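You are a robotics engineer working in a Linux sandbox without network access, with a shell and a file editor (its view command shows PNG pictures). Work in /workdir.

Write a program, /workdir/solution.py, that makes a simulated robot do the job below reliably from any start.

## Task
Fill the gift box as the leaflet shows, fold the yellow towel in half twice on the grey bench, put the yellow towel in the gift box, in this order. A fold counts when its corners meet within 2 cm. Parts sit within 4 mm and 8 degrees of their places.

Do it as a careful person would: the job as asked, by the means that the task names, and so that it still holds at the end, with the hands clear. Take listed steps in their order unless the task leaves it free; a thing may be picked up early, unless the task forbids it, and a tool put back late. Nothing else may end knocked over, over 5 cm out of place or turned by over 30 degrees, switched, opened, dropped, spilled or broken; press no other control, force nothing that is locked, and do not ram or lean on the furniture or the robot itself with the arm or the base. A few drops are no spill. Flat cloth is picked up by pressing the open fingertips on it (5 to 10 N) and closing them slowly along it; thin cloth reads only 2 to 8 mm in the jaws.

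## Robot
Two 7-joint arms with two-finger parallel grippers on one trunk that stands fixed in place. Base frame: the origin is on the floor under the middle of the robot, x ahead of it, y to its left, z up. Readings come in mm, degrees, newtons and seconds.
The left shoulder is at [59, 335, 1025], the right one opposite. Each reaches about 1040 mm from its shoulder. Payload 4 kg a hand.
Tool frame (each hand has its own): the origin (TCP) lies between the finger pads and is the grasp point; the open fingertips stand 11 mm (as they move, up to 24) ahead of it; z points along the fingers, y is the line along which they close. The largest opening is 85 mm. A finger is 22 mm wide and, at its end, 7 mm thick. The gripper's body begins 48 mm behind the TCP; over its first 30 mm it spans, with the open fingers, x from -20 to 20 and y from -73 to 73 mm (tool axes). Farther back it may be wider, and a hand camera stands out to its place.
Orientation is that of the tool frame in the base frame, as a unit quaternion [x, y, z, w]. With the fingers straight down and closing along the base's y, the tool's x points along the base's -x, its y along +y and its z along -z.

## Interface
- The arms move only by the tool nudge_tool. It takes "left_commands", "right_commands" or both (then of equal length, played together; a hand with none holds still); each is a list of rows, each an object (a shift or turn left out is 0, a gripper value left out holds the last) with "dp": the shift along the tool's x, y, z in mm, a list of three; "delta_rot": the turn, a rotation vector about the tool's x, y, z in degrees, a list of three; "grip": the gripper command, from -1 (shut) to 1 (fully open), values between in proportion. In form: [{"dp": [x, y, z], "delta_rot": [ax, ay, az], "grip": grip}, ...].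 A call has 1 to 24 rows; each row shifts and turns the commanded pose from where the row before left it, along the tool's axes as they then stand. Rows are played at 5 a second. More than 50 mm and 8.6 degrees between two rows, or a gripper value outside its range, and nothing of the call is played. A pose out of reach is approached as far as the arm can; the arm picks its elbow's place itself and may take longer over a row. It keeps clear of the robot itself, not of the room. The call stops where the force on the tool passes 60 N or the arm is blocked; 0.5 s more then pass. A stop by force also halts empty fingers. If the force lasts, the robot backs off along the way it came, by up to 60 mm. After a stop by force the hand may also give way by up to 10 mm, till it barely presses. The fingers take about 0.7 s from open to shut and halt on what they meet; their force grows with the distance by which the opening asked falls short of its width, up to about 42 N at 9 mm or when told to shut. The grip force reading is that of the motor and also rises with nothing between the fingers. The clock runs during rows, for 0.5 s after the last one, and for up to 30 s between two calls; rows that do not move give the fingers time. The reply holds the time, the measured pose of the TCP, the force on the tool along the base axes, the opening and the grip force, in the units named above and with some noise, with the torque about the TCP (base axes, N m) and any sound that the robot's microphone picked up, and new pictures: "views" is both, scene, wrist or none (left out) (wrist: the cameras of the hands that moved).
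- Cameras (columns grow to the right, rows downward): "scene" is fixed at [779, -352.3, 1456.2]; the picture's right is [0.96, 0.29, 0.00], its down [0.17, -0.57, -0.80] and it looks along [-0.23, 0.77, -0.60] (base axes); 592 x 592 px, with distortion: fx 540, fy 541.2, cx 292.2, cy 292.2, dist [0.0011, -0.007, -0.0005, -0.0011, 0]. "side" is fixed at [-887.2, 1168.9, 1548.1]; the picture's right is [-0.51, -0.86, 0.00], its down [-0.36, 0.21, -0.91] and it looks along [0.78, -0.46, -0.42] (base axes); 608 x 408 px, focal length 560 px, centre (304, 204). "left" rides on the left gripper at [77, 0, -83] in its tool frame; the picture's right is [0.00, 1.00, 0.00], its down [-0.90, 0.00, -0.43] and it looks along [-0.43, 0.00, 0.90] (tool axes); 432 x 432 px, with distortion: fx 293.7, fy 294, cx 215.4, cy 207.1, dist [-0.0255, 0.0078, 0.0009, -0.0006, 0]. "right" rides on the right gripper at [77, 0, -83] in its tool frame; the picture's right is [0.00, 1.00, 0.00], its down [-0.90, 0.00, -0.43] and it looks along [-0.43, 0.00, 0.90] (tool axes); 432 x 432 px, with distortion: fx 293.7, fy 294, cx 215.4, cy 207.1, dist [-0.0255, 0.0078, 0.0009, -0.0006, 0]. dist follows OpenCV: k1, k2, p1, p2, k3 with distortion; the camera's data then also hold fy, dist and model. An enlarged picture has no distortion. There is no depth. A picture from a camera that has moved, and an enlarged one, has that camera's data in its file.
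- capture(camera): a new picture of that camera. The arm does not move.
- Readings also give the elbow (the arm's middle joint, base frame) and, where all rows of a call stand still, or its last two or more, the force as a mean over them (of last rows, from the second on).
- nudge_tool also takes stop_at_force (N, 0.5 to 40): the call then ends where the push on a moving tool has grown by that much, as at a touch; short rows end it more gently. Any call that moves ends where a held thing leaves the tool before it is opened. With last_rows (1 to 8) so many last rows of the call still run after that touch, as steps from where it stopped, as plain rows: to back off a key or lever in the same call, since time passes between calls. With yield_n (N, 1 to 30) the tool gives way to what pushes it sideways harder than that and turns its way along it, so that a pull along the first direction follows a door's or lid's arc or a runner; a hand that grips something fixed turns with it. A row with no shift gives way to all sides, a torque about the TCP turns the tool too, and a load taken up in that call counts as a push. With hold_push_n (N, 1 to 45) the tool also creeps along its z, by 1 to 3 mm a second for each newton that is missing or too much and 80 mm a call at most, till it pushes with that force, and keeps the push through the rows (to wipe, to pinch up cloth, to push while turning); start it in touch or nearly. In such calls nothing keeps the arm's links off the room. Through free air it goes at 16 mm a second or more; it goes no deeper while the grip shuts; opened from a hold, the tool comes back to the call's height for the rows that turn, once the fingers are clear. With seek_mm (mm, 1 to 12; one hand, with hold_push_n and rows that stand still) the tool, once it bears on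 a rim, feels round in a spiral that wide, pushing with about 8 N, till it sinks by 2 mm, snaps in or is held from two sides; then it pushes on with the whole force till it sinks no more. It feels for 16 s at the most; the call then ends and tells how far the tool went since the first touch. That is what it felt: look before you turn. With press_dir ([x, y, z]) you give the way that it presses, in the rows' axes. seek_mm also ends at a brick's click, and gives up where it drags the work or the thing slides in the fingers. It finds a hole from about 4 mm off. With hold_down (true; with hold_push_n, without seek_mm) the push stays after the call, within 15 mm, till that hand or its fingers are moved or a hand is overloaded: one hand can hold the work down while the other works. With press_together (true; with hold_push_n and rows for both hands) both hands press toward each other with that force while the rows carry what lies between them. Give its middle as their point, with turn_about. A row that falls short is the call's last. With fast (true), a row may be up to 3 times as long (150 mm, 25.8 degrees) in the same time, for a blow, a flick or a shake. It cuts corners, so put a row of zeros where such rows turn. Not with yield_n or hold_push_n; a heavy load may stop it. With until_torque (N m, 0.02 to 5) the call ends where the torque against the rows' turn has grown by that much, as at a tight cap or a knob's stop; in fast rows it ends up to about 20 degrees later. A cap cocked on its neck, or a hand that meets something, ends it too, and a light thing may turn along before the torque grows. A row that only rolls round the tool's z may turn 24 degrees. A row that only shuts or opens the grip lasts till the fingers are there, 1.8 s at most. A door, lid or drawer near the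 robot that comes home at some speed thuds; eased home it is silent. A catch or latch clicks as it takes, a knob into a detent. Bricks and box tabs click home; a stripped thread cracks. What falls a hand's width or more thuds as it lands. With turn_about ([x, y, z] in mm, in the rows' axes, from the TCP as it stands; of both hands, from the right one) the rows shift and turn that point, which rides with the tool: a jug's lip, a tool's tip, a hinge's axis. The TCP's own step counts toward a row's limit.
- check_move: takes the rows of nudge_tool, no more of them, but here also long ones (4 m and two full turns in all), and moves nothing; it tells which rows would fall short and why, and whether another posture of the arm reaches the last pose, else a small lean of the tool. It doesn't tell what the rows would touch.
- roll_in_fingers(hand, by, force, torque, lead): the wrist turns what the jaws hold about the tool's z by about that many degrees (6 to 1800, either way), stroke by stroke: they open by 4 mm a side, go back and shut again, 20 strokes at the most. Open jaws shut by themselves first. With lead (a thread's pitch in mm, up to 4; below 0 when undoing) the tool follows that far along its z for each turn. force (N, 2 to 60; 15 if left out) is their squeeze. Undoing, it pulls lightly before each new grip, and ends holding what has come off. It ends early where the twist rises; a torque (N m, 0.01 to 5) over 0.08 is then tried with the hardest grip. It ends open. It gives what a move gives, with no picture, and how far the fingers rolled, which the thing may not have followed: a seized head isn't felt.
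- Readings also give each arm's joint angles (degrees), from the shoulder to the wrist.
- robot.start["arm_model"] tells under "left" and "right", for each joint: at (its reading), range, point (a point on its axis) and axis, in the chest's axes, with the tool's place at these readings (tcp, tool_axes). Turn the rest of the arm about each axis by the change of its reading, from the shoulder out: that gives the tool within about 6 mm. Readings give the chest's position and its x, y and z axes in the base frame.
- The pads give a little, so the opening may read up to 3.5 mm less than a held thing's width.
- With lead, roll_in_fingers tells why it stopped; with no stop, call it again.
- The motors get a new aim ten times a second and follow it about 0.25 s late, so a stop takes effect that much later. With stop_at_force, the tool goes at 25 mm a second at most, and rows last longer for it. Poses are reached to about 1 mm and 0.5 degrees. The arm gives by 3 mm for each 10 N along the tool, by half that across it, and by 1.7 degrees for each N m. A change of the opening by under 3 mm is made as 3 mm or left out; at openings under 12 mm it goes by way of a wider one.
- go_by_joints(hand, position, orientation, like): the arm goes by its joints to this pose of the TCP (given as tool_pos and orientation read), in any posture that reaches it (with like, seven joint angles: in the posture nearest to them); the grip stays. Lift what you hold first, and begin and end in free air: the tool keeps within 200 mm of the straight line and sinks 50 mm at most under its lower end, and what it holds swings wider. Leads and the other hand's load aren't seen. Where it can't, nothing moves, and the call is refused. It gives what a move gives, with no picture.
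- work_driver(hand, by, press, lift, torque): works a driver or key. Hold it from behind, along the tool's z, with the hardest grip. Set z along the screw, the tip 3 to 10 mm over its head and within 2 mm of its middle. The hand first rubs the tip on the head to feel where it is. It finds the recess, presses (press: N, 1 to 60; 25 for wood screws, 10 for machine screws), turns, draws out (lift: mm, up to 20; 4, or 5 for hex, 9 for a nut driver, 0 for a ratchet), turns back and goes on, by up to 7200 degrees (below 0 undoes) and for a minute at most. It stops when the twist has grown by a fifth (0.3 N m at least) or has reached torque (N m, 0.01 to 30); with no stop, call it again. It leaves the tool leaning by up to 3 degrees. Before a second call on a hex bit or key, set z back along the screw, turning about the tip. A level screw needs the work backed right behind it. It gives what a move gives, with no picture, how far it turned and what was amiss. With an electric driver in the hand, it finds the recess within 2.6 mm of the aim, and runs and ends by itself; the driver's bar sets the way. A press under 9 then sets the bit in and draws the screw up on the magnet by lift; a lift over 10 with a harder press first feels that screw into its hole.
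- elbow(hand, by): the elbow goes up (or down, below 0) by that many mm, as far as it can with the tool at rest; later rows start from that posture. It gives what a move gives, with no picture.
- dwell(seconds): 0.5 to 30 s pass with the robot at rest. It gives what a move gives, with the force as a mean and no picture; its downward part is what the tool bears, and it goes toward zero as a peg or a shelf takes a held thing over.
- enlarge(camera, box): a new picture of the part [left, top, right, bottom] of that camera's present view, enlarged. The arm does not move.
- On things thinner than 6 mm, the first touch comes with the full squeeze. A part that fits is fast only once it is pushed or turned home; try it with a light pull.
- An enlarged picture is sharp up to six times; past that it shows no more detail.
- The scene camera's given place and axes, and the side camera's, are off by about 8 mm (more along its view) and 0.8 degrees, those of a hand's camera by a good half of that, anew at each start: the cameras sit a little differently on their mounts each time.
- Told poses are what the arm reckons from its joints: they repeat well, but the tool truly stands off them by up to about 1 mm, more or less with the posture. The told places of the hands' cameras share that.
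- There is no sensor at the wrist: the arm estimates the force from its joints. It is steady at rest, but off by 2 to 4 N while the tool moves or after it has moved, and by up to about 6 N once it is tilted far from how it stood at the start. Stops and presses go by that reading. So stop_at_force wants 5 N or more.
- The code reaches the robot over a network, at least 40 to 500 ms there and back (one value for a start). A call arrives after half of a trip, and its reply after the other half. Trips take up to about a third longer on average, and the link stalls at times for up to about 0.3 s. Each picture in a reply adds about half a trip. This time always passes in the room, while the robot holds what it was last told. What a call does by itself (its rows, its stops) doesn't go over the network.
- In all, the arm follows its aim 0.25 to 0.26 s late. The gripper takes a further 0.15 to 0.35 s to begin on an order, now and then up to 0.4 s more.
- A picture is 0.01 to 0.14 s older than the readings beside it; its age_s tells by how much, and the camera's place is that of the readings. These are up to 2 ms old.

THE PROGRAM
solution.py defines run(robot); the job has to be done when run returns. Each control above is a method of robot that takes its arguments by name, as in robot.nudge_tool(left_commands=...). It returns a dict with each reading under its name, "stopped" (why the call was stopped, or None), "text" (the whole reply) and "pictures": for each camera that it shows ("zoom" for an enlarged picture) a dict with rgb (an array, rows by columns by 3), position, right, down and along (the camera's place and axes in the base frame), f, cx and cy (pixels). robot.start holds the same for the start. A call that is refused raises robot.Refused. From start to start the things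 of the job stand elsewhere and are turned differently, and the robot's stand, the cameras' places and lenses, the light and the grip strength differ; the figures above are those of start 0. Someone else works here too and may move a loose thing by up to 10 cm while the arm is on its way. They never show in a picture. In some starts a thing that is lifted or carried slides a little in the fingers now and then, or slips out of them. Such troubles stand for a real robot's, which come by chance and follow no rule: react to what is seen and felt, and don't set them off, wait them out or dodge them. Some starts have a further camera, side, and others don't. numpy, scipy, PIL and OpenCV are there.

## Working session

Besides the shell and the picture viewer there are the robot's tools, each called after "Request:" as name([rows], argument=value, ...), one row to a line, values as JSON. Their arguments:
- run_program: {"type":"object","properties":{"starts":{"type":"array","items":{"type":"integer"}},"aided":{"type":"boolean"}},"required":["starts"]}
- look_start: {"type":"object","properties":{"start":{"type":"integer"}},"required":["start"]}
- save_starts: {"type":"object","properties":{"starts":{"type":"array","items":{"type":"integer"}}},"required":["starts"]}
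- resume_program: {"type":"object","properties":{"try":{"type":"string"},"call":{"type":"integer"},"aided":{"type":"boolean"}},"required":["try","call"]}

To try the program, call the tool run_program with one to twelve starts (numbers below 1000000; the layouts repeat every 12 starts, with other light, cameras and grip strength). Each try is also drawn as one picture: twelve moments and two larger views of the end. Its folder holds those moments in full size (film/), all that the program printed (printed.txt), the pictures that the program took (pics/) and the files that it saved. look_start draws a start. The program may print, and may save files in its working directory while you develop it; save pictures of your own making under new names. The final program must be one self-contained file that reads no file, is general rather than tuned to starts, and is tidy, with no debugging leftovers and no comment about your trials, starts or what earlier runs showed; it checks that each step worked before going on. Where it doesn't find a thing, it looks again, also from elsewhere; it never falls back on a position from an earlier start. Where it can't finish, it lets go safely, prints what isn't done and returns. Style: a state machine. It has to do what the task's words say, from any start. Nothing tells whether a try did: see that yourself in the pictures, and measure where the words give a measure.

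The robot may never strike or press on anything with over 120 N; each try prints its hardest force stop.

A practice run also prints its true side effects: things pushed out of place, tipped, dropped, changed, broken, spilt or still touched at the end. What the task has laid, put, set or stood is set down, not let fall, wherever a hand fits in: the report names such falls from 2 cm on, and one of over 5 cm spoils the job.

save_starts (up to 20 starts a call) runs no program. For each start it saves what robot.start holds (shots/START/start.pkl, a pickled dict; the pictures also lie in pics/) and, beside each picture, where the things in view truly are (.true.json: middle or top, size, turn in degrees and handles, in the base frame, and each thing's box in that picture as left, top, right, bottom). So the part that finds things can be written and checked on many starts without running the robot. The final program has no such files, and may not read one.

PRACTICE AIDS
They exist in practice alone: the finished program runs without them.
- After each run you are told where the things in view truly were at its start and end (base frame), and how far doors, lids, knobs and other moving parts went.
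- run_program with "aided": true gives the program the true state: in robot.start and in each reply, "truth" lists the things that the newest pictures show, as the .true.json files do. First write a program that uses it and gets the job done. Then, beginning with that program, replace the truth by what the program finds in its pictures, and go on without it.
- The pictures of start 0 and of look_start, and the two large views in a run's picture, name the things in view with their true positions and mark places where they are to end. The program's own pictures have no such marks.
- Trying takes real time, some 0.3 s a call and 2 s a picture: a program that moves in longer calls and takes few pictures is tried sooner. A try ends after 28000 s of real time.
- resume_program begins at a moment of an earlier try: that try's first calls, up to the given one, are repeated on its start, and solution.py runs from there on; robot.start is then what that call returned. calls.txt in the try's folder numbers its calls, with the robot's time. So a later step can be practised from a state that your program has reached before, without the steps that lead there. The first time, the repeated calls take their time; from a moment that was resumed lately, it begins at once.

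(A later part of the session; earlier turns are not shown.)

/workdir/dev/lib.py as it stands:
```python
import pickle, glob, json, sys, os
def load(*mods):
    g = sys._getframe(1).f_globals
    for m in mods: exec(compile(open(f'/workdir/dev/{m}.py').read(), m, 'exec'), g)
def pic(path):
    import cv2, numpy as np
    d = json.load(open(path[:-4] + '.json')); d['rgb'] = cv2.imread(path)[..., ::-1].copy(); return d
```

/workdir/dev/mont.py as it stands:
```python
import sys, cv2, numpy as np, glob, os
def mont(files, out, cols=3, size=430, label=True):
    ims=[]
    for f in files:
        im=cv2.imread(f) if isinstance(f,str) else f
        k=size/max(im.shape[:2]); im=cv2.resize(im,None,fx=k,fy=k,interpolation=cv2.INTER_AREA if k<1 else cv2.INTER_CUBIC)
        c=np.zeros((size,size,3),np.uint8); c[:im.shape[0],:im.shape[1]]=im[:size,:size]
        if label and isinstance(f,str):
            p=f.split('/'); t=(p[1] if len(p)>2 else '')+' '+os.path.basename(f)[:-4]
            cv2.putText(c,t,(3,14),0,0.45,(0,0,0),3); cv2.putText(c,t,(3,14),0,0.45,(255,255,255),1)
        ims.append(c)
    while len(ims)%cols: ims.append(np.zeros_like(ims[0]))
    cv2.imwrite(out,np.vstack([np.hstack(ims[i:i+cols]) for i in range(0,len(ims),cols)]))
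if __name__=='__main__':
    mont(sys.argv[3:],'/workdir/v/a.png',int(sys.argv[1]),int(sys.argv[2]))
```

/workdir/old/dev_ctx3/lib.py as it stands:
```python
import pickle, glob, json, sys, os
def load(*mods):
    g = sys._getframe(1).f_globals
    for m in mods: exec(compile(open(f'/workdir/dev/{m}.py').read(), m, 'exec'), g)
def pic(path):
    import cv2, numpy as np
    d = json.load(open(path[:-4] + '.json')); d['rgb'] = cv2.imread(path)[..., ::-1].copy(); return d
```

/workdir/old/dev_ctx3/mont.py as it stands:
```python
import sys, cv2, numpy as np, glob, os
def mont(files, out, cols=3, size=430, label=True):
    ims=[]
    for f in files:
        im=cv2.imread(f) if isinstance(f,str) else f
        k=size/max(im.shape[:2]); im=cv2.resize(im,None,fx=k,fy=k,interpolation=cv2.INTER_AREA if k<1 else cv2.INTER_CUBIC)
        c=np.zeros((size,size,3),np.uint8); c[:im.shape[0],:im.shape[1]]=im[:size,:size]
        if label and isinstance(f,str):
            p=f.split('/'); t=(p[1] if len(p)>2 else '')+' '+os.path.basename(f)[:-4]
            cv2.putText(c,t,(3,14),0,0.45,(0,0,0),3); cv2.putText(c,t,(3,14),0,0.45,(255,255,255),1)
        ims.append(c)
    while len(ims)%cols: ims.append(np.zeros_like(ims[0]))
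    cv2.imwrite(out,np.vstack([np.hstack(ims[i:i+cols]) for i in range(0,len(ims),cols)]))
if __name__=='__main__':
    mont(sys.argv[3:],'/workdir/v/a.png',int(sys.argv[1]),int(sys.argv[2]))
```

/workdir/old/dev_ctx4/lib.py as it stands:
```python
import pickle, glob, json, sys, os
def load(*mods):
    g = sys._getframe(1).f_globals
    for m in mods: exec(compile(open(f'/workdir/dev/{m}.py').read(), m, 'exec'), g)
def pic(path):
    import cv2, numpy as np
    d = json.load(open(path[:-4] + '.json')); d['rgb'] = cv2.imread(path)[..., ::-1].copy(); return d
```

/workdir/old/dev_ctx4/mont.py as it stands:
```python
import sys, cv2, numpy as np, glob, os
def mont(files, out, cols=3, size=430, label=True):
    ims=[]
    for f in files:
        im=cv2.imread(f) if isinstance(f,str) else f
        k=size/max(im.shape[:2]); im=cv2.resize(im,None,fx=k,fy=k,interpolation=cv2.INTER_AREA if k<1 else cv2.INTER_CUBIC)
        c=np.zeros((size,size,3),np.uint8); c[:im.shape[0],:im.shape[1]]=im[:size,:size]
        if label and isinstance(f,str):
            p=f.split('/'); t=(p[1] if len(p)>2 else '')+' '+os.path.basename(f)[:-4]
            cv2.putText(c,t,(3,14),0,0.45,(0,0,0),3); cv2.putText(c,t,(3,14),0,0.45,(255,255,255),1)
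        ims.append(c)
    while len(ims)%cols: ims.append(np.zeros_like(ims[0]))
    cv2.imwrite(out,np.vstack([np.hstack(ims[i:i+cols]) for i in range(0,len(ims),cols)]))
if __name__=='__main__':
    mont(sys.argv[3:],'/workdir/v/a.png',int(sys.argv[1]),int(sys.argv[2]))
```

Request:
run_program(starts=[0,2,4,7,10,11], aided=true)

```text
start 0: the program ran to its end; ended at 348 s after 147 calls; force stops 0; side effects: none; picture: runs/026_start0/film.png
truly, at the start (base frame, mm): gift box middle [738.0, 257.0, 758.0], turned 33.0 degrees; orange souvenir cup middle [350.0, 728.0, 780.0], turned -128.0 degrees; green sticker roll middle [271.0, 662.0, 772.0], turned -164.0 degrees; purple pin box middle [140.0, 599.0, 755.0], turned -57.0 degrees; pink bead box middle [412.0, 661.0, 770.0], turned -128.0 degrees; red face paint stick middle [474.0, 711.0, 749.0], turned 45.0 degrees; blue face paint stick middle [225.0, 592.0, 784.0], turned 169.0 degrees; black face paint stick middle [307.0, 552.0, 775.0], turned -155.0 degrees; teal face paint stick middle [289.0, 747.0, 784.0], turned -62.0 degrees; yellow towel middle [533.0, 498.0, 769.0], its own corners [[469.0, 410.0, 744.0], [542.0, 488.0, 742.0], [575.0, 604.0, 756.0], [504.0, 439.0, 800.0]], 16% lying open; grey bench top [912.0, 361.0, 740.0], turned -45.0 degrees; gift box top [779.0, 284.0, 744.0], turned 33.0 degrees; keepsake board middle [308.0, 689.0, 751.0], turned -45.0 degrees
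truly, at the end (base frame, mm): gift box middle [738.0, 257.0, 758.0], turned 33.0 degrees; orange souvenir cup middle [350.0, 728.0, 780.0], turned -128.0 degrees; green sticker roll middle [271.0, 662.0, 772.0], turned -164.0 degrees; purple pin box middle [140.0, 599.0, 755.0], turned -57.0 degrees; pink bead box middle [431.0, 652.0, 750.0], turned -127.0 degrees; red face paint stick middle [502.0, 739.0, 750.0], turned 45.0 degrees; blue face paint stick middle [225.0, 592.0, 784.0], turned 169.0 degrees; black face paint stick middle [296.0, 593.0, 758.0], turned -148.0 degrees; teal face paint stick middle [289.0, 747.0, 784.0], turned -62.0 degrees; yellow towel middle [479.0, 568.0, 754.0], its own corners [[378.0, 446.0, 748.0], [442.0, 727.0, 767.0], [335.0, 601.0, 743.0], [527.0, 372.0, 763.0]], 47% lying open; grey bench top [912.0, 361.0, 740.0], turned -45.0 degrees; gift box top [779.0, 284.0, 744.0], turned 33.0 degrees; keepsake board middle [308.0, 689.0, 751.0], turned -45.0 degrees; leaflet middle [872.0, 589.0, 873.0], turned -47.0 degrees

start 2: the program ran to its end; ended at 273 s after 117 calls; force stops 0; side effects: none; picture: runs/026_start2/film.png
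truly, at the start (base frame, mm): gift box middle [726.0, 254.0, 758.0], turned 129.0 degrees; orange souvenir cup middle [340.0, 811.0, 780.0], turned -152.0 degrees; green sticker roll middle [185.0, 694.0, 772.0], turned 125.0 degrees; purple pin box middle [248.0, 555.0, 769.0], turned 113.0 degrees; pink bead box middle [271.0, 752.0, 779.0], turned -45.0 degrees; red face paint stick middle [354.0, 644.0, 749.0], turned 43.0 degrees; blue face paint stick middle [132.0, 625.0, 775.0], turned -73.0 degrees; black face paint stick middle [427.0, 757.0, 775.0], turned -8.0 degrees; teal face paint stick middle [285.0, 607.0, 775.0], turned 165.0 degrees; yellow towel middle [484.0, 528.0, 771.0], its own corners [[417.0, 439.0, 744.0], [492.0, 521.0, 742.0], [531.0, 625.0, 753.0], [457.0, 489.0, 812.0]], 17% lying open; grey bench top [877.0, 396.0, 740.0], turned -45.0 degrees; gift box top [695.0, 292.0, 744.0], turned 129.0 degrees
truly, at the end (base frame, mm): gift box middle [726.0, 254.0, 758.0], turned 129.0 degrees; orange souvenir cup middle [340.0, 811.0, 780.0], turned -152.0 degrees; green sticker roll middle [185.0, 694.0, 772.0], turned 125.0 degrees; purple pin box middle [248.0, 555.0, 769.0], turned 113.0 degrees; pink bead box middle [271.0, 752.0, 779.0], turned -45.0 degrees; red face paint stick middle [347.0, 607.0, 750.0], turned -150.0 degrees; blue face paint stick middle [132.0, 625.0, 775.0], turned -73.0 degrees; black face paint stick middle [427.0, 757.0, 775.0], turned -8.0 degrees; teal face paint stick middle [304.0, 631.0, 749.0], turned 135.0 degrees; yellow towel middle [425.0, 476.0, 743.0], its own corners [[369.0, 571.0, 766.0], [198.0, 488.0, 736.0], [387.0, 290.0, 684.0], [561.0, 383.0, 749.0]], 70% lying open; grey bench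 top [877.0, 396.0, 740.0], turned -45.0 degrees; gift box top [695.0, 292.0, 744.0], turned 129.0 degrees; keepsake board middle [272.0, 704.0, 751.0], turned -45.0 degrees; leaflet middle [726.0, 694.0, 873.0], turned -45.0 degrees

start 4: the program ran to its end; ended at 282 s after 129 calls; force stops 0; side effects: none; picture: runs/026_start4/film.png
truly, at the start (base frame, mm): gift box middle [690.0, 309.0, 758.0], turned 63.0 degrees; orange souvenir cup middle [318.0, 799.0, 780.0], turned -45.0 degrees; green sticker roll middle [223.0, 704.0, 772.0], turned -45.0 degrees; purple pin box middle [136.0, 590.0, 760.0], turned 75.0 degrees; pink bead box middle [247.0, 764.0, 779.0], turned -54.0 degrees; red face paint stick middle [335.0, 738.0, 784.0], turned 172.0 degrees; blue face paint stick middle [193.0, 564.0, 775.0], turned -151.0 degrees; black face paint stick middle [321.0, 867.0, 775.0], turned 73.0 degrees; teal face paint stick middle [276.0, 564.0, 749.0], turned -138.0 degrees; yellow towel middle [493.0, 473.0, 771.0], its own corners [[428.0, 383.0, 743.0], [502.0, 464.0, 743.0], [536.0, 571.0, 750.0], [463.0, 427.0, 811.0]], 17% lying open; grey bench top [877.0, 396.0, 740.0], turned -45.0 degrees; gift box top [712.0, 352.0, 744.0], turned 63.0 degrees; keepsake board middle [272.0, 704.0, 751.0], turned -45.0 degrees
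truly, at the end (base frame, mm): gift box middle [690.0, 309.0, 758.0], turned 63.0 degrees; orange souvenir cup middle [318.0, 799.0, 780.0], turned -45.0 degrees; green sticker roll middle [223.0, 704.0, 772.0], turned -45.0 degrees; purple pin box middle [136.0, 590.0, 760.0], turned 75.0 degrees; pink bead box middle [247.0, 764.0, 779.0], turned -54.0 degrees; red face paint stick middle [335.0, 738.0, 784.0], turned 172.0 degrees; blue face paint stick middle [193.0, 564.0, 775.0], turned -151.0 degrees; black face paint stick middle [321.0, 867.0, 775.0], turned 73.0 degrees; teal face paint stick middle [258.0, 547.0, 750.0], turned 28.0 degrees; yellow towel middle [543.0, 536.0, 766.0], its own corners [[523.0, 508.0, 768.0], [513.0, 585.0, 794.0], [539.0, 491.0, 813.0], [526.0, 485.0, 790.0]], 23% lying open; grey bench top [877.0, 396.0, 740.0], turned -45.0 degrees; gift box top [712.0, 352.0, 744.0], turned 63.0 degrees; leaflet middle [720.0, 724.0, 873.0], turned -47.0 degrees; keepsake board middle [272.0, 704.0, 751.0], turned -45.0 degrees

start 7: the program ran to its end; ended at 279 s after 107 calls; force stops 0; side effects: none; picture: runs/026_start7/film.png
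truly, at the start (base frame, mm): gift box middle [801.0, 200.0, 758.0], turned 21.0 degrees; orange souvenir cup middle [403.0, 741.0, 780.0], turned 19.0 degrees; green sticker roll middle [260.0, 683.0, 772.0], turned 124.0 degrees; purple pin box middle [241.0, 570.0, 774.0], turned 32.0 degrees; pink bead box middle [266.0, 771.0, 762.0], turned -60.0 degrees; red face paint stick middle [342.0, 694.0, 784.0], turned 150.0 degrees; blue face paint stick middle [366.0, 618.0, 784.0], turned 99.0 degrees; black face paint stick middle [458.0, 719.0, 784.0], turned 56.0 degrees; teal face paint stick middle [319.0, 797.0, 775.0], turned 48.0 degrees; yellow towel middle [573.0, 432.0, 770.0], its own corners [[514.0, 338.0, 743.0], [583.0, 424.0, 742.0], [613.0, 537.0, 754.0], [545.0, 387.0, 810.0]], 17% lying open; grey bench top [912.0, 361.0, 740.0], turned -45.0 degrees; gift box top [846.0, 217.0, 744.0], turned 21.0 degrees; keepsake board middle [326.0, 662.0, 751.0], turned -41.0 degrees
truly, at the end (base frame, mm): gift box middle [801.0, 200.0, 758.0], turned 21.0 degrees; orange souvenir cup middle [403.0, 741.0, 780.0], turned 19.0 degrees; green sticker roll middle [260.0, 683.0, 772.0], turned 124.0 degrees; purple pin box middle [241.0, 570.0, 774.0], turned 32.0 degrees; pink bead box middle [266.0, 771.0, 762.0], turned -60.0 degrees; red face paint stick middle [342.0, 694.0, 784.0], turned 150.0 degrees; blue face paint stick middle [366.0, 618.0, 784.0], turned 99.0 degrees; black face paint stick middle [458.0, 719.0, 784.0], turned 56.0 degrees; teal face paint stick middle [319.0, 797.0, 775.0], turned 48.0 degrees; yellow towel middle [492.0, 386.0, 758.0], its own corners [[412.0, 466.0, 743.0], [593.0, 525.0, 743.0], [409.0, 478.0,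 754.0], [469.0, 348.0, 743.0]], 29% lying open; grey bench top [912.0, 361.0, 740.0], turned -45.0 degrees; gift box top [846.0, 217.0, 744.0], turned 21.0 degrees; leaflet middle [811.0, 645.0, 873.0], turned -44.0 degrees; keepsake board middle [326.0, 662.0, 751.0], turned -41.0 degrees

start 10: the program ran to its end; ended at 272 s after 109 calls; force stops 0; side effects: none; picture: runs/026_start10/film.png
truly, at the start (base frame, mm): gift box middle [808.0, 240.0, 758.0], turned 45.0 degrees; orange souvenir cup middle [256.0, 867.0, 760.0], turned 40.0 degrees; green sticker roll middle [230.0, 715.0, 772.0], turned -43.0 degrees; purple pin box middle [277.0, 582.0, 769.0], turned -12.0 degrees; pink bead box middle [276.0, 765.0, 779.0], turned -43.0 degrees; red face paint stick middle [233.0, 647.0, 784.0], turned 26.0 degrees; blue face paint stick middle [314.0, 684.0, 784.0], turned 42.0 degrees; black face paint stick middle [279.0, 480.0, 775.0], turned 17.0 degrees; teal face paint stick middle [139.0, 621.0, 775.0], turned 68.0 degrees; yellow towel middle [487.0, 526.0, 766.0], its own corners [[408.0, 451.0, 743.0], [499.0, 510.0, 743.0], [544.0, 625.0, 743.0], [431.0, 536.0, 803.0]], 23% lying open; grey bench top [877.0, 396.0, 740.0], turned -45.0 degrees; gift box top [843.0, 275.0, 744.0], turned 45.0 degrees; keepsake board middle [279.0, 717.0, 751.0], turned -43.0 degrees
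truly, at the end (base frame, mm): gift box middle [808.0, 240.0, 758.0], turned 45.0 degrees; orange souvenir cup middle [256.0, 867.0, 760.0], turned 40.0 degrees; green sticker roll middle [230.0, 715.0, 772.0], turned -43.0 degrees; purple pin box middle [277.0, 582.0, 769.0], turned -12.0 degrees; pink bead box middle [276.0, 765.0, 779.0], turned -43.0 degrees; red face paint stick middle [233.0, 647.0, 784.0], turned 26.0 degrees; blue face paint stick middle [314.0, 684.0, 784.0], turned 42.0 degrees; black face paint stick middle [279.0, 480.0, 775.0], turned 17.0 degrees; teal face paint stick middle [139.0, 621.0, 775.0], turned 68.0 degrees; yellow towel middle [573.0, 510.0, 752.0], its own corners [[518.0, 582.0, 743.0], [719.0, 346.0, 743.0], [609.0, 500.0, 743.0], [458.0, 729.0, 748.0]], 43% lying open; grey bench top [877.0, 396.0, 740.0], turned -45.0 degrees; gift box top [843.0, 275.0, 744.0], turned 45.0 degrees; leaflet middle [753.0, 679.0, 873.0], turned -43.0 degrees
truly, parts that move: teal mailer front wall turns from 90 (shut) to 0 (open) degrees: 0 at the start, 0 to 0 on the way, 0 at the end; teal mailer right front ear turns from 90 (shut) to 0 (open) degrees: -0 at the start, -0 to -0 on the way, -0 at the end

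start 11: the program ran to its end; ended at 283 s after 125 calls; force stops 0; side effects: none; picture: runs/026_start11/film.png
truly, at the start (base frame, mm): gift box middle [779.0, 220.0, 758.0], turned -64.0 degrees; orange souvenir cup middle [392.0, 849.0, 760.0], turned -36.0 degrees; green sticker roll middle [289.0, 659.0, 772.0], turned 95.0 degrees; purple pin box middle [184.0, 628.0, 774.0], turned 23.0 degrees; pink bead box middle [306.0, 739.0, 779.0], turned 66.0 degrees; red face paint stick middle [282.0, 524.0, 775.0], turned 168.0 degrees; blue face paint stick middle [227.0, 738.0, 749.0], turned -135.0 degrees; black face paint stick middle [339.0, 587.0, 775.0], turned 5.0 degrees; teal face paint stick middle [198.0, 572.0, 775.0], turned -67.0 degrees; yellow towel middle [626.0, 504.0, 764.0], its own corners [[586.0, 402.0, 743.0], [643.0, 500.0, 743.0], [635.0, 616.0, 743.0], [537.0, 401.0, 743.0]], 26% lying open; grey bench top [912.0, 361.0, 740.0], turned -45.0 degrees; gift box top [801.0, 176.0, 744.0], turned -64.0 degrees; keepsake board middle [308.0, 668.0, 751.0], turned -45.0 degrees
truly, at the end (base frame, mm): gift box middle [779.0, 220.0, 758.0], turned -64.0 degrees; orange souvenir cup middle [392.0, 849.0, 760.0], turned -36.0 degrees; green sticker roll middle [289.0, 659.0, 772.0], turned 95.0 degrees; purple pin box middle [184.0, 628.0, 774.0], turned 23.0 degrees; pink bead box middle [306.0, 739.0, 779.0], turned 66.0 degrees; red face paint stick middle [282.0, 524.0, 775.0], turned 168.0 degrees; blue face paint stick middle [227.0, 738.0, 749.0], turned -135.0 degrees; black face paint stick middle [478.0, 662.0, 750.0], turned 102.0 degrees; teal face paint stick middle [198.0, 572.0, 775.0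], turned -67.0 degrees; yellow towel middle [549.0, 549.0, 753.0], its own corners [[457.0, 604.0, 748.0], [679.0, 390.0, 743.0], [651.0, 365.0, 743.0], [383.0, 675.0, 765.0]], 37% lying open; grey bench top [912.0, 361.0, 740.0], turned -45.0 degrees; gift box top [801.0, 176.0, 744.0], turned -64.0 degrees; leaflet middle [815.0, 628.0, 873.0], turned -48.0 degrees; keepsake board middle [308.0, 668.0, 751.0], turned -45.0 degrees
```

```bash
cd /workdir; dev/lg 026 '^\[[0-9. ]*\] [A-Z]\|real\|Err\|Trou' 200 | grep -v "stops so far\|STRETCHED\|STATE" | sed 's/^\[\([0-9]*\) [0-9.]*\]/\1/; s/lean [0-9.]* //; s/PINCH //' | head -150; cd dev; python3 t_ne.py 026 10 0
```

```text
== runs/026_start0
0 MIDDLE -10
3 TIPS (73,119 f5.7 d244 c0[-31,-8,0])
8 right w 10.1 [57,135,3] c0[-2,-8,-2]
11 TIPS (-5,306 f1.8 d310 c2[-1,-8,4]) (65,305 f1.6 d288 c2[-71,-6,4])
15 left w 3.9 [6,296,0] c2[-6,5,6]
19 TAUT 297.7 421.5 stopped in row 11 (l 3.6 7.6
26 TIPS 
32 TIPS 
37 right w 4.5 [49,211,0] c3[-57,27,37]
42 TIPS (-85,189 f1.3 d333 c1[35,-42,-1]) (-76,113 f2.6 d320 c1[26,34,-1]) (240,22 f8.9 d274 c2[-102,79,-1])
46 left w 3.9 [-71,181,-0] c1[30,-28,3]
50 TAUT 325.6 427.2 stopped in row 10 (l 3.9 3.9
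53 TROUBLE a move was cut short (fell short)
59 TIPS 
64 left w 8.4 [-23,210,9] c3[56,28,11]
70 TIPS (-89,69 f2.5 d332 c1[24,23,-2]) (27,99 f0.3 d257 c3[0,2,5])
74 left w 10.4 [-10,177,19] c0[39,43,-14]
80 TIPS (-55,128 f0.5 d330 c1[34,17,-1]) (-24,143 f8.9 d316 c1[3,1,-1]) (24,155 f0.7 d293 c3[-2,-1,2])
85 right w 8.1 [-39,155,2] c1[12,-1,-1]
89 TIPS (-60,192 f2 d252 c2[51,-44,-1]) (145,203 f2 d187 c0[-105,-51,-2])
93 left w 4.5 [-45,188,-0] c2[37,-35,3]
96 TAUT 239.4 288.4 stopped in row 12 (l 3.9 7.3
103 TIPS (-133,119 f2 d324 c3[0,3,-1]) (-92,153 f5.3 d277 c3[-41,-31,-1]) (157,148 f1.8 d156 c2[19,-1,-1])
109 TIPS (-135,121 f1.5 d390 c3[2,1,-1]) (-95,152 f5.7 d372 c3[-38,-30,-1]) (183,147 f0.2 d235 c2[-5,1,-1])
114 right w 3.6 [-125,147,2] c3[2,-8,4]
119 TIPS (-152,181 f0.5 d380 c1[15,-50,-1]) (-139,133 f8.4 d366 c1[2,-3,-1]) (16,10 f1.4 d289 c2[18,68,-1])
123 left w 4.8 [-138,174,0] c1[4,-25,3]
126 TAUT 371.2 460 None 3.1 3.6
132 TIPS (-184,139 f0.1 d362 c2[4,1,-1]) (56,93 f0.5 d211 c0[-3,2,4])
141 left w 0 [62,119,22] c0[0,-32,-14]
141 TROUBLE the towel slipped from the fingers
147 real 1312.6
== runs/026_start10
0 MIDDLE 66.6
3 TIPS (-136,164 f0.8 d474 c3[62,10,59]) (3,94 f1.6 d328 c0[-34,4,-1]) (22,140 f8.4 d336 c0[-52,-43,-1])
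8 right w 6.8 [-8,111,4] c0[-4,1,9]
11 TIPS (1,290 f5.7 d332 c2[-74,-25,-1]) (-47,288 f3.4 d361 c2[-26,-23,-1]) (-79,266 f0.3 d369 c2[6,-1,-1])
15 left w 4.3 [-63,262,0] c2[-12,3,4]
18 TAUT 355.3 460 None 4 6
24 TIPS (-93,137 f0.4 d349 c1[5,-1,-1])
30 TIPS (-94,137 f0.4 d426 c1[6,0,-1])
35 right w 4.3 [-76,161,2] c1[4,-11,4]
39 TIPS (11,188 f0.4 d320 c3[5,-4,-1]) (-9,119 f2.7 d326 c3[25,64,-1])
43 left w 3.1 [14,168,0] c3[-1,1,2]
47 TAUT 317.5 460 None 2.9 4
53 TIPS (-104,133 f0.2 d361 c0[5,-1,-1]) (30,156 f3 d239 c2[32,71,-1])
57 left w 4.8 [43,180,4] c2[15,43,-1]
60 TAUT 221.1 258 None 4 4.3
61 HUNG [[16,-40,164],[196,-67,453],[-44,-42,384],[-94,-2,165]]
68 TIPS (-110,116 f0.1 d433 c3[6,-1,1]) (70,105 f1.2 d283 c0[-68,49,-1]) (197,143 f4.7 d242 c1[9,22,7]) (202,164 f7 d258 c1[4,1,7])
74 left w 4 [-91,123,2] c3[-6,-10,1]
74 right w 7.9 [182,156,-0] c1[1,6,3]
77 TAUT 245 258 None 4 7.6
78 HUNG [[-12,18,216],[195,-55,449],[36,-34,342],[-60,-61,447]]
85 TIPS (212,151 f7.6 d245 c1[12,2,-1])
90 right w 8.8 [201,168,0] c1[12,-12,3]
93 TIPS (-113,291 f0.3 d410 c3[5,-2,-1]) (-87,181 f2.1 d328 c3[-20,108,-1]) (44,318 f2.7 d333 c0[-3,-36,-1])
97 left w 2.9 [-99,285,0] c3[-5,3,2]
100 TAUT 396.8 460 None 2.9 7.2
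106 TIPS 
109 real 924.2
== runs/026_start11
0 MIDDLE 14.2
3 TIPS (90,149 f0.7 d268 c3[6,4,-1])
8 right w 4.4 [76,172,-1] c3[13,-10,4]
10 TROUBLE a move was cut short (fell short)
17 TIPS (-40,40 f1.6 d302 c0[22,94,33]) (60,94 f1.2 d249 c2[5,3,1])
22 right w 7 [-24,64,2] c0[5,70,35]
25 TIPS (15,60 f3.2 d148 c1[20,11,0]) (49,226 f0.9 d228 c3[48,-106,37])
29 left w 5.2 [52,213,1] c3[43,-90,41]
32 TAUT 216 286.1 stopped in row 17 (l 4.4 4.8
39 TIPS (-89,93 f3.2 d319 c3[65,-60,1]) (-31,28 f0.1 d316 c3[7,5,1])
45 TIPS (-30,29 f0.1 d291 c3[7,5,1])
50 right w 3.7 [-24,50,2] c3[3,-8,13]
54 TIPS (-167,145 f0.9 d407 c1[47,17,8]) (37,174 f21.1 d274 c2[32,6,-1])
58 left w 18.1 [-154,144,1] c1[33,13,11]
61 TAUT 398.6 460 None 18.1 3.3
67 TIPS (-99,105 f1.3 d322 c1[24,39,4]) (198,139 f5.6 d164 c2[-84,77,-1])
73 TIPS (-99,105 f1 d374 c1[24,39,4]) (192,23 f1.3 d156 c0[-107,42,33])
77 left w 4.4 [82,148,12] c2[31,68,-9]
83 TIPS (-83,107 f2.5 d361 c1[34,7,-1])
88 right w 6.3 [-61,136,5] c1[6,-16,-4]
91 TIPS 
91 TROUBLE no end of the towel lies free
98 TIPS (-55,119 f2.2 d344 c1[83,40,36]) (202,42 f10.3 d164 c3[-33,34,-2])
103 right w 3.3 [-26,137,2] c1[54,21,38]
107 TIPS (-35,196 f3 d318 c3[0,-125,4]) (-41,69 f8.9 d317 c3[5,2,4]) (-14,56 f10.6 d302 c3[-21,15,4])
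111 left w 7.8 [-23,187,4] c3[-19,-105,5]
115 TAUT 309 407.2 stopped in row 7 (le 3.3 3.3
122 TIPS 
125 real 974.7
== runs/026_start2
0 MIDDLE -10
3 TIPS (-128,170 f2 d407 c1[107,37,-2]) (13,98 f3.4 d265 c0[-29,-2,0])
8 right w 9.5 [-2,111,1] c0[0,-6,4]
12 TIPS (-43,270 f3.3 d298 c2[1,-1,4])
16 left w 6.8 [-32,261,0] c2[-16,13,13]
20 TAUT 285.3 418.6 stopped in row 12 (l 6.5 8.3
27 TIPS 
33 TIPS 
37 left w 7.1 [-14,279,7] c2[-81,-46,8]
43 TIPS (-100,96 f1.9 d350 c1[28,21,12]) (-55,77 f0.2 d307 c2[-1,4,-1]) (11,68 f1 d252 c3[1,4,-1]) (61,86 f2.4 d229 c3[-49,-14,-1])
48 right w 4.8 [-68,91,0] c2[5,-8,10]
53 TIPS (-7,283 f0.3 d322 c3[-45,-105,2]) (-53,173 f6.6 d309 c3[0,4,2])
57 left w 4.1 [-1,270,1] c3[-50,-84,4]
61 TAUT 315.5 438.5 stopped in row 13 (l 3.6 4.8
68 TIPS (-119,98 f0.7 d321 c3[-1,4,1])
74 TIPS (-118,99 f0.3 d367 c3[-2,3,1])
78 left w 1.2 [-63,263,9] c1[17,-90,1]
78 TROUBLE the towel slipped from the fingers
82 TIPS (-117,97 f0.4 d365 c3[0,5,1])
87 right w 2.7 [-114,116,2] c3[1,-1,10]
92 TIPS (-120,176 f0.9 d356 c1[25,17,-1]) (-49,246 f3.2 d327 c1[-46,-53,-1])
96 left w 4.4 [-104,176,0] c1[13,6,2]
99 TAUT 346.6 460 None 4.1 2.4
105 TIPS (-181,92 f0.3 d376 c2[0,5,-1]) (-16,97 f0.3 d247 c0[0,4,-1])
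109 left w 3.6 [-3,127,3] c0[6,-6,1]
112 TAUT 222.4 258 None 3.2 2.4
113 HUNG [[-131,-45,450],[-173,-36,74],[78,-140,52],[112,-61,459]]
117 real 996.9
== runs/026_start4
0 MIDDLE -61.2
3 TIPS (59,70 f6.1 d197 c0[-27,-7,-1]) (75,96 f7.2 d207 c0[-43,-32,-1])
8 right w 14 [46,88,0] c0[0,-9,5]
11 TIPS 
11 TROUBLE no end of the towel lies free
18 TIPS (-105,145 f5.3 d338 c0[15,46,34]) (44,123 f0.5 d236 c1[-6,55,-1])
23 right w 7.9 [36,140,-0] c1[0,38,2]
26 TIPS (-102,126 f6.2 d207 c0[32,-13,10]) (87,181 f14.9 d166 c2[-26,41,-1]) (77,205 f11.6 d187 c2[-17,18,-1]) (-54,275 f0.7 d282 c3[-1,-1,3])
30 left w 3.6 [-52,261,0] c3[-2,15,4]
34 TAUT 269.9 400.5 stopped in row 10 (l 3.6 7.6
41 TIPS (-31,135 f0.2 d203 c2[1,-1,-1]) (79,173 f10.3 d141 c1[18,24,19])
45 left w 4.3 [-14,162,2] c2[3,-4,2]
48 TAUT 180.2 258 None 4.3 7.2
49 HUNG [[-102,-28,358],[-61,-97,396],[-182,-45,452],[8,1,165]]
56 TIPS (-23,137 f0.4 d279 c1[-1,0,-1]) (69,162 f2.8 d257 c3[-74,12,-1])
62 left w 6.5 [-184,173,3] c2[-7,-9,0]
62 right w 10.1 [58,179,-1] c3[-54,-3,4]
65 TAUT 242.1 258 None 4.3 9.5
66 HUNG [[-95,-31,375],[25,-57,341],[-191,-60,446],[45,-3,181]]
73 TIPS (-213,166 f0.1 d433 c2[0,0,-1]) (86,146 f2.2 d240 c1[-62,82,11])
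78 right w 10.8 [75,162,-1] c1[-50,67,17]
81 TIPS (-187,104 f1.2 d275 c2[1,-3,-1]) (90,255 f0.9 d235 c3[-63,-76,-1])
85 left w 0 [-173,101,3] c2[-14,-1,-1]
85 TROUBLE the towel slipped from the fingers
94 TIPS (-195,97 f0.6 d388 c2[0,-1,-1]) (62,150 f0.9 d250 c3[-36,31,-1])
98 left w 13.1 [-48,191,13] c0[-3,-35,-4]
104 TIPS (-47,91 f5 d268 c2[-25,13,0])
109 right w 6.8 [-53,112,-1] c2[-3,3,3]
```

View /workdir/v/a.png

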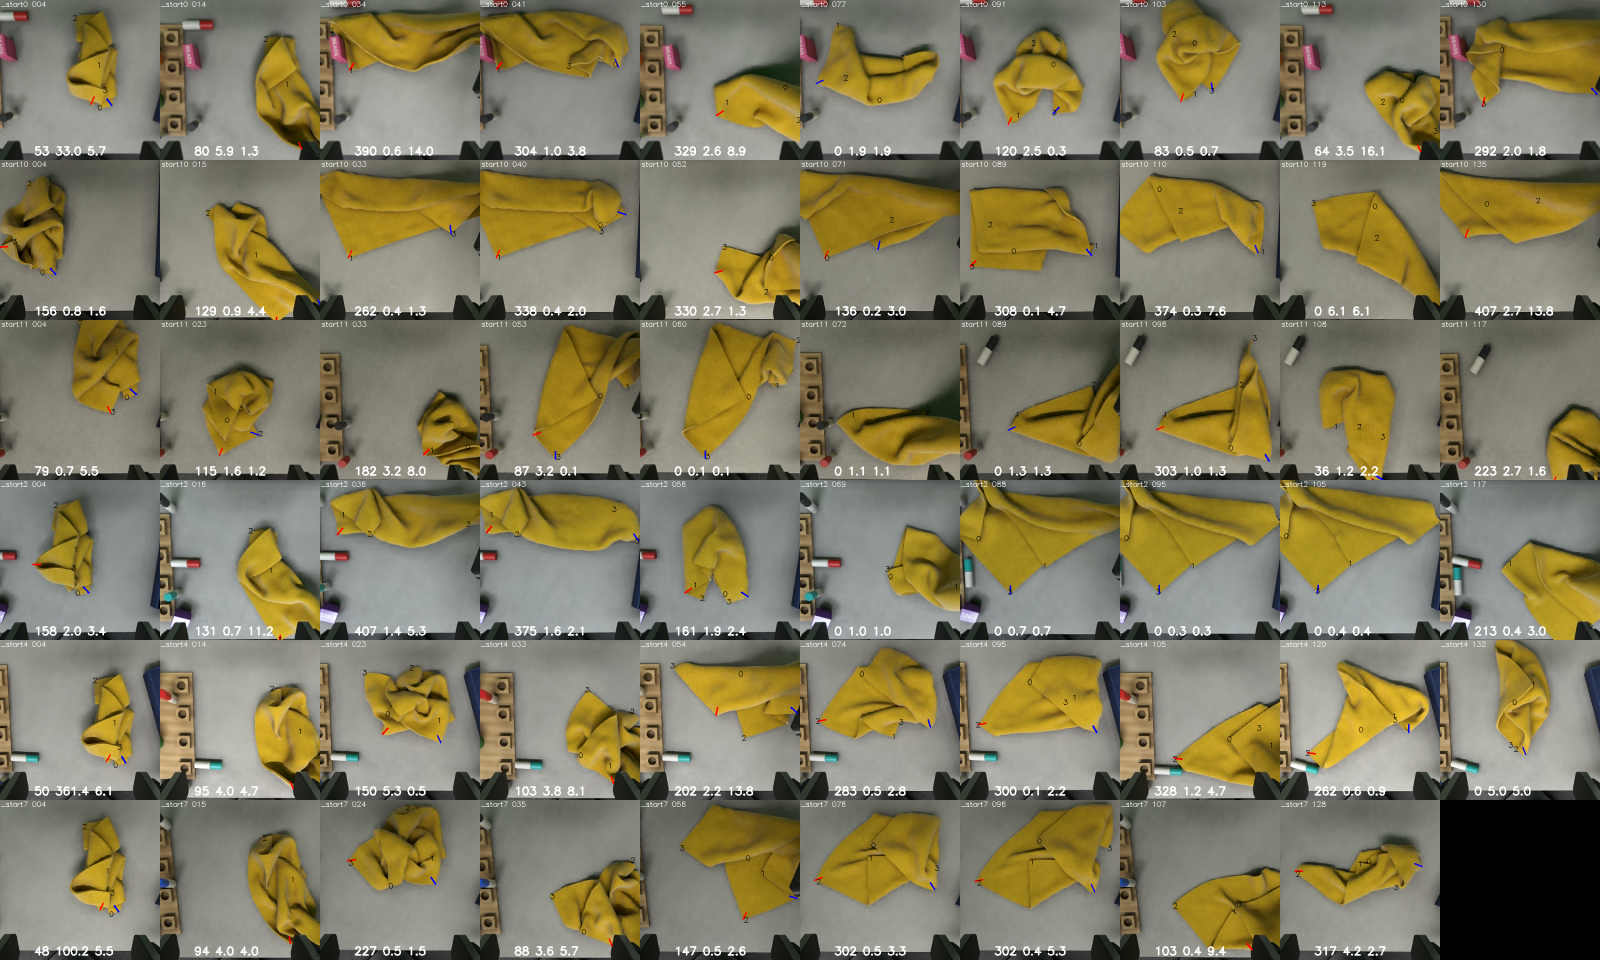

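```bash
cd /workdir; dev/lg 026 'STRETCHED\|TAUT' 120 | sed 's/^\[\([0-9]*\) [0-9.]*\]/\1/; s/stopped in.*(l[e ]*/STOP /' | awk '/==/{print;next} /TAUT/{t=$0;next} {print t, $3}'; dev/cl 026_start11 8 11; dev/cl 026_start0 51 54;  grep -h '  !' runs/026*/log.txt | sed 's/^[^!]*//' | cut -c1-250 | sort | uniq -c | sort -rn | head -8; dev/lg 026 TROUBLE | tail -8
```

```text
== runs/026_start0
19 TAUT 297.7 421.5 STOP 3.6 7.6 [[132,86,326],[-222,77,240],[-271,90,340],[105,88,368]]
50 TAUT 325.6 427.2 STOP 3.9 3.9 [[-31,112,125],[-245,92,320],[-111,89,187],[49,110,347]]
96 TAUT 239.4 288.4 STOP 3.9 7.3 [[-128,103,265],[145,97,326],[161,76,152],[-135,78,105]]
126 TAUT 371.2 460 None 3.1 3.6 [[21,64,135],[-292,96,327],[-218,97,174],[141,83,338]]
== runs/026_start10
18 TAUT 355.3 460 None 4 6 [[209,88,341],[-107,82,131],[-245,84,338],[127,54,238]]
47 TAUT 317.5 460 None 2.9 4 [[-102,111,127],[219,80,340],[86,146,123],[-240,90,339]]
100 TAUT 396.8 460 None 2.9 7.2 [[-71,129,139],[233,85,333],[93,154,145],[-242,94,336]]
== runs/026_start11
32 TAUT 216 286.1 STOP 4.4 4.8 [[46,72,253],[44,112,248],[120,142,285],[20,54,62]]
61 TAUT 398.6 460 None 18.1 3.3 [[136,1,142],[-76,144,7],[113,217,3],[168,80,342]]
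115 TAUT 309 407.2 STOP 3.3 3.3 [[-134,77,249],[166,100,233],[165,39,236],[-224,48,265]]
== runs/026_start2
20 TAUT 285.3 418.6 STOP 6.5 8.3 [[134,85,338],[-221,106,247],[-275,80,345],[70,95,234]]
61 TAUT 315.5 438.5 STOP 3.6 4.8 [[-238,61,251],[-77,95,193],[136,80,344],[-150,119,104]]
99 TAUT 346.6 460 None 4.1 2.4 [[-30,53,142],[-313,111,331],[-197,93,116],[136,88,347]]
== runs/026_start4
34 TAUT 269.9 400.5 STOP 3.6 7.6 [[-88,99,231],[78,78,213],[-31,128,85],[-306,83,337]]
119 TAUT 234.7 319.1 STOP 6.5 6.8 [[-42,100,369],[-75,141,389],[81,92,335],[60,82,332]]
== runs/026_start7
34 TAUT 249.1 384.8 STOP 3.2 7.1 [[54,85,223],[90,96,193],[82,109,53],[-180,93,339]]
90 TAUT 277.3 395.3 STOP 2.4 8 [[27,124,375],[15,110,379],[-191,90,344],[108,168,123]]
8 22.5 nudge R[78,168,25] ln36 w4.4 J[58,80,16,26,-35,43,31]   [395, 196]
9 26.0 nudge R[-58,108,448] ln56 w4.4 J[74,47,21,35,-22,44,35]   [395, 196]
10 27.7 dwell   [395, 196]
11 29.3 nudge L[-266,130,280] ln10 w85.1 J[-49,4,11,109,-4,58,16]   [395, 196]
51 124.7 nudge L[-278,89,362] ln0 w3.9 J[-30,2,32,94,-1,84,57]   [340, 194]
52 127.7 nudge L[-279,245,150] ln0 w3.9 J[-38,34,27,92,-18,58,66] R[119,229,139] ln50 w3.9 J[62,73,20,30,-11,28,28]   [340, 194]
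53 129.2 dwell   [340, 194]
54 132.5 nudge L[-101,190,70] ln0 w3.9 J[-12,38,32,108,-29,42,15] R[87,185,70] ln40 w3.9 J[62,74,20,33,-26,34,-2]   [340, 194]
      3 ! ['stops so far: 1']
== runs/026_start2
[78 180.5] TROUBLE the towel slipped from the fingers
== runs/026_start4
[11 24.3] TROUBLE no end of the towel lies free
[85 182.5] TROUBLE the towel slipped from the fingers
== runs/026_start7
[11 27.4] TROUBLE no end of the towel lies free
[93 244] TROUBLE a move was cut short (fell short)
```

```bash
cd /workdir; dev/cl 026_start0 47 53 F; python3 - <<'E'
import pickle
for d,i in (('026_start0',52),('026_start11',9),('026_start7',92)):
    n,k,r=pickle.load(open(f'/workdir/runs/{d}/log.pkl','rb'))[i]
    print(d,{a:len(b) if isinstance(b,list) else b for a,b in k.items()},[l for l in r['text'].split('\n') if not l.startswith(('left_','right_','chest'))])
E
dev/cl 026_start7 88 93; dev/cl 026_start2 112 117; python3 dev/mont.py 3 520 $(ls runs/026_start2/film/* | tail -3)
```

```text
47 114.9 nudge L[-76,183,83] ln8 w3.9 J[-19,33,7,109,7,36,98] F[0, -1, 1]   [340, 194]
48 117.9 nudge L[-185,89,362] ln0 w3.9 J[-21,1,24,96,0,84,40] F[0, -1, 0] R[133,83,358] ln39 w3.9 J[66,44,22,45,-10,54,32] F[1, -1, -3]   [340, 194]
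49 121.4 nudge L[-255,90,362] ln0 w3.9 J[-28,2,30,95,-1,84,53] F[3, 0, 1]   [340, 194]
50 123.9 nudge L[-287,90,362] ln0 w3.9 J[-31,3,33,94,-2,84,59] F[6, 0, 0]  stopped in row 10 (left hand): the force on the tool changed by as much as was asked; the  [340, 194]
51 124.7 nudge L[-278,89,362] ln0 w3.9 J[-30,2,32,94,-1,84,57] F[2, 1, 2]   [340, 194]
52 127.7 nudge L[-279,245,150] ln0 w3.9 J[-38,34,27,92,-18,58,66] F[2, 0, 0] R[119,229,139] ln50 w3.9 J[62,73,20,30,-11,28,28] F[-1, -2, -1]   [340, 194]
53 129.2 dwell   [340, 194]
026_start0 {'left_commands': 12, 'right_commands': 12} ['clock: 127.7', "left joints allow a turn about the tool's z of: [180.0, -280.0]", "right joints allow a turn about the tool's z of: [220.0, -160.0]"]
026_start11 {'right_commands': 14} ['clock: 26.0', "right joints allow a turn about the tool's z of: [220.0, -150.0]"]
026_start7 {'left_commands': 12, 'right_commands': 12} ['clock: 242.2', "left joints allow a turn about the tool's z of: [190.0, -270.0]", "right joints allow a turn about the tool's z of: [230.0, -160.0]"]
88 230.5 nudge L[-84,89,361] ln0 w3.2 J[-29,4,-2,92,0,84,21] R[185,83,359] ln39 w8.0 J[57,42,8,49,-2,51,33]   [425, 198]
89 235.4 nudge L[-176,89,362] ln0 w4.1 J[-38,2,5,95,0,84,38]   [425, 198]
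90 237.9 nudge L[-203,88,362] ln0 w2.4 J[-40,1,8,95,0,84,43]  stopped in row 8 (left hand): the force on the tool changed by as much as was asked; the c [425, 198]
91 238.9 nudge L[-193,88,362] ln0 w2.0 J[-39,1,7,95,0,84,41]   [425, 198]
92 242.2 nudge L[-195,245,149] ln0 w2.0 J[-41,32,7,94,-4,55,44] R[170,229,141] ln49 w8.0 J[55,71,8,33,-1,27,31]   [425, 198]
93 244.0 dwell   [425, 198]
112 260.6 nudge L[-150,74,472] ln15 w3.2 J[-17,-11,13,87,6,89,16]   [334, 183]
113 262.1 nudge L[-132,-56,472] ln15 w3.2 J[-16,-26,0,96,7,97,2] R[110,-66,474] ln35 w2.4 J[75,25,20,54,0,68,15]   [334, 183]
114 265.3 nudge L[-132,118,272] ln16 w3.2 J[-18,-2,15,117,5,49,15] R[112,109,274] ln39 w2.4 J[66,51,17,46,-6,46,18]   [334, 183]
115 268.3 nudge L[-137,170,57] ln0 w3.2 J[-30,35,10,113,-11,33,34] R[110,161,59] ln45 w2.7 J[66,69,17,52,-4,16,13]   [334, 183]
116 270.8 nudge L[-136,170,56] ln0 w50.0 J[-30,35,10,114,-11,33,33] R[108,161,60] ln45 w50.3 J[65,69,16,52,-4,16,13]   [334, 183]
117 272.4 nudge L[-140,170,186] ln0 w50.0 J[-28,21,14,104,-6,55,29] R[113,110,166] ln45 w50.3 J[68,54,18,65,-3,18,13]   [334, 183]
```

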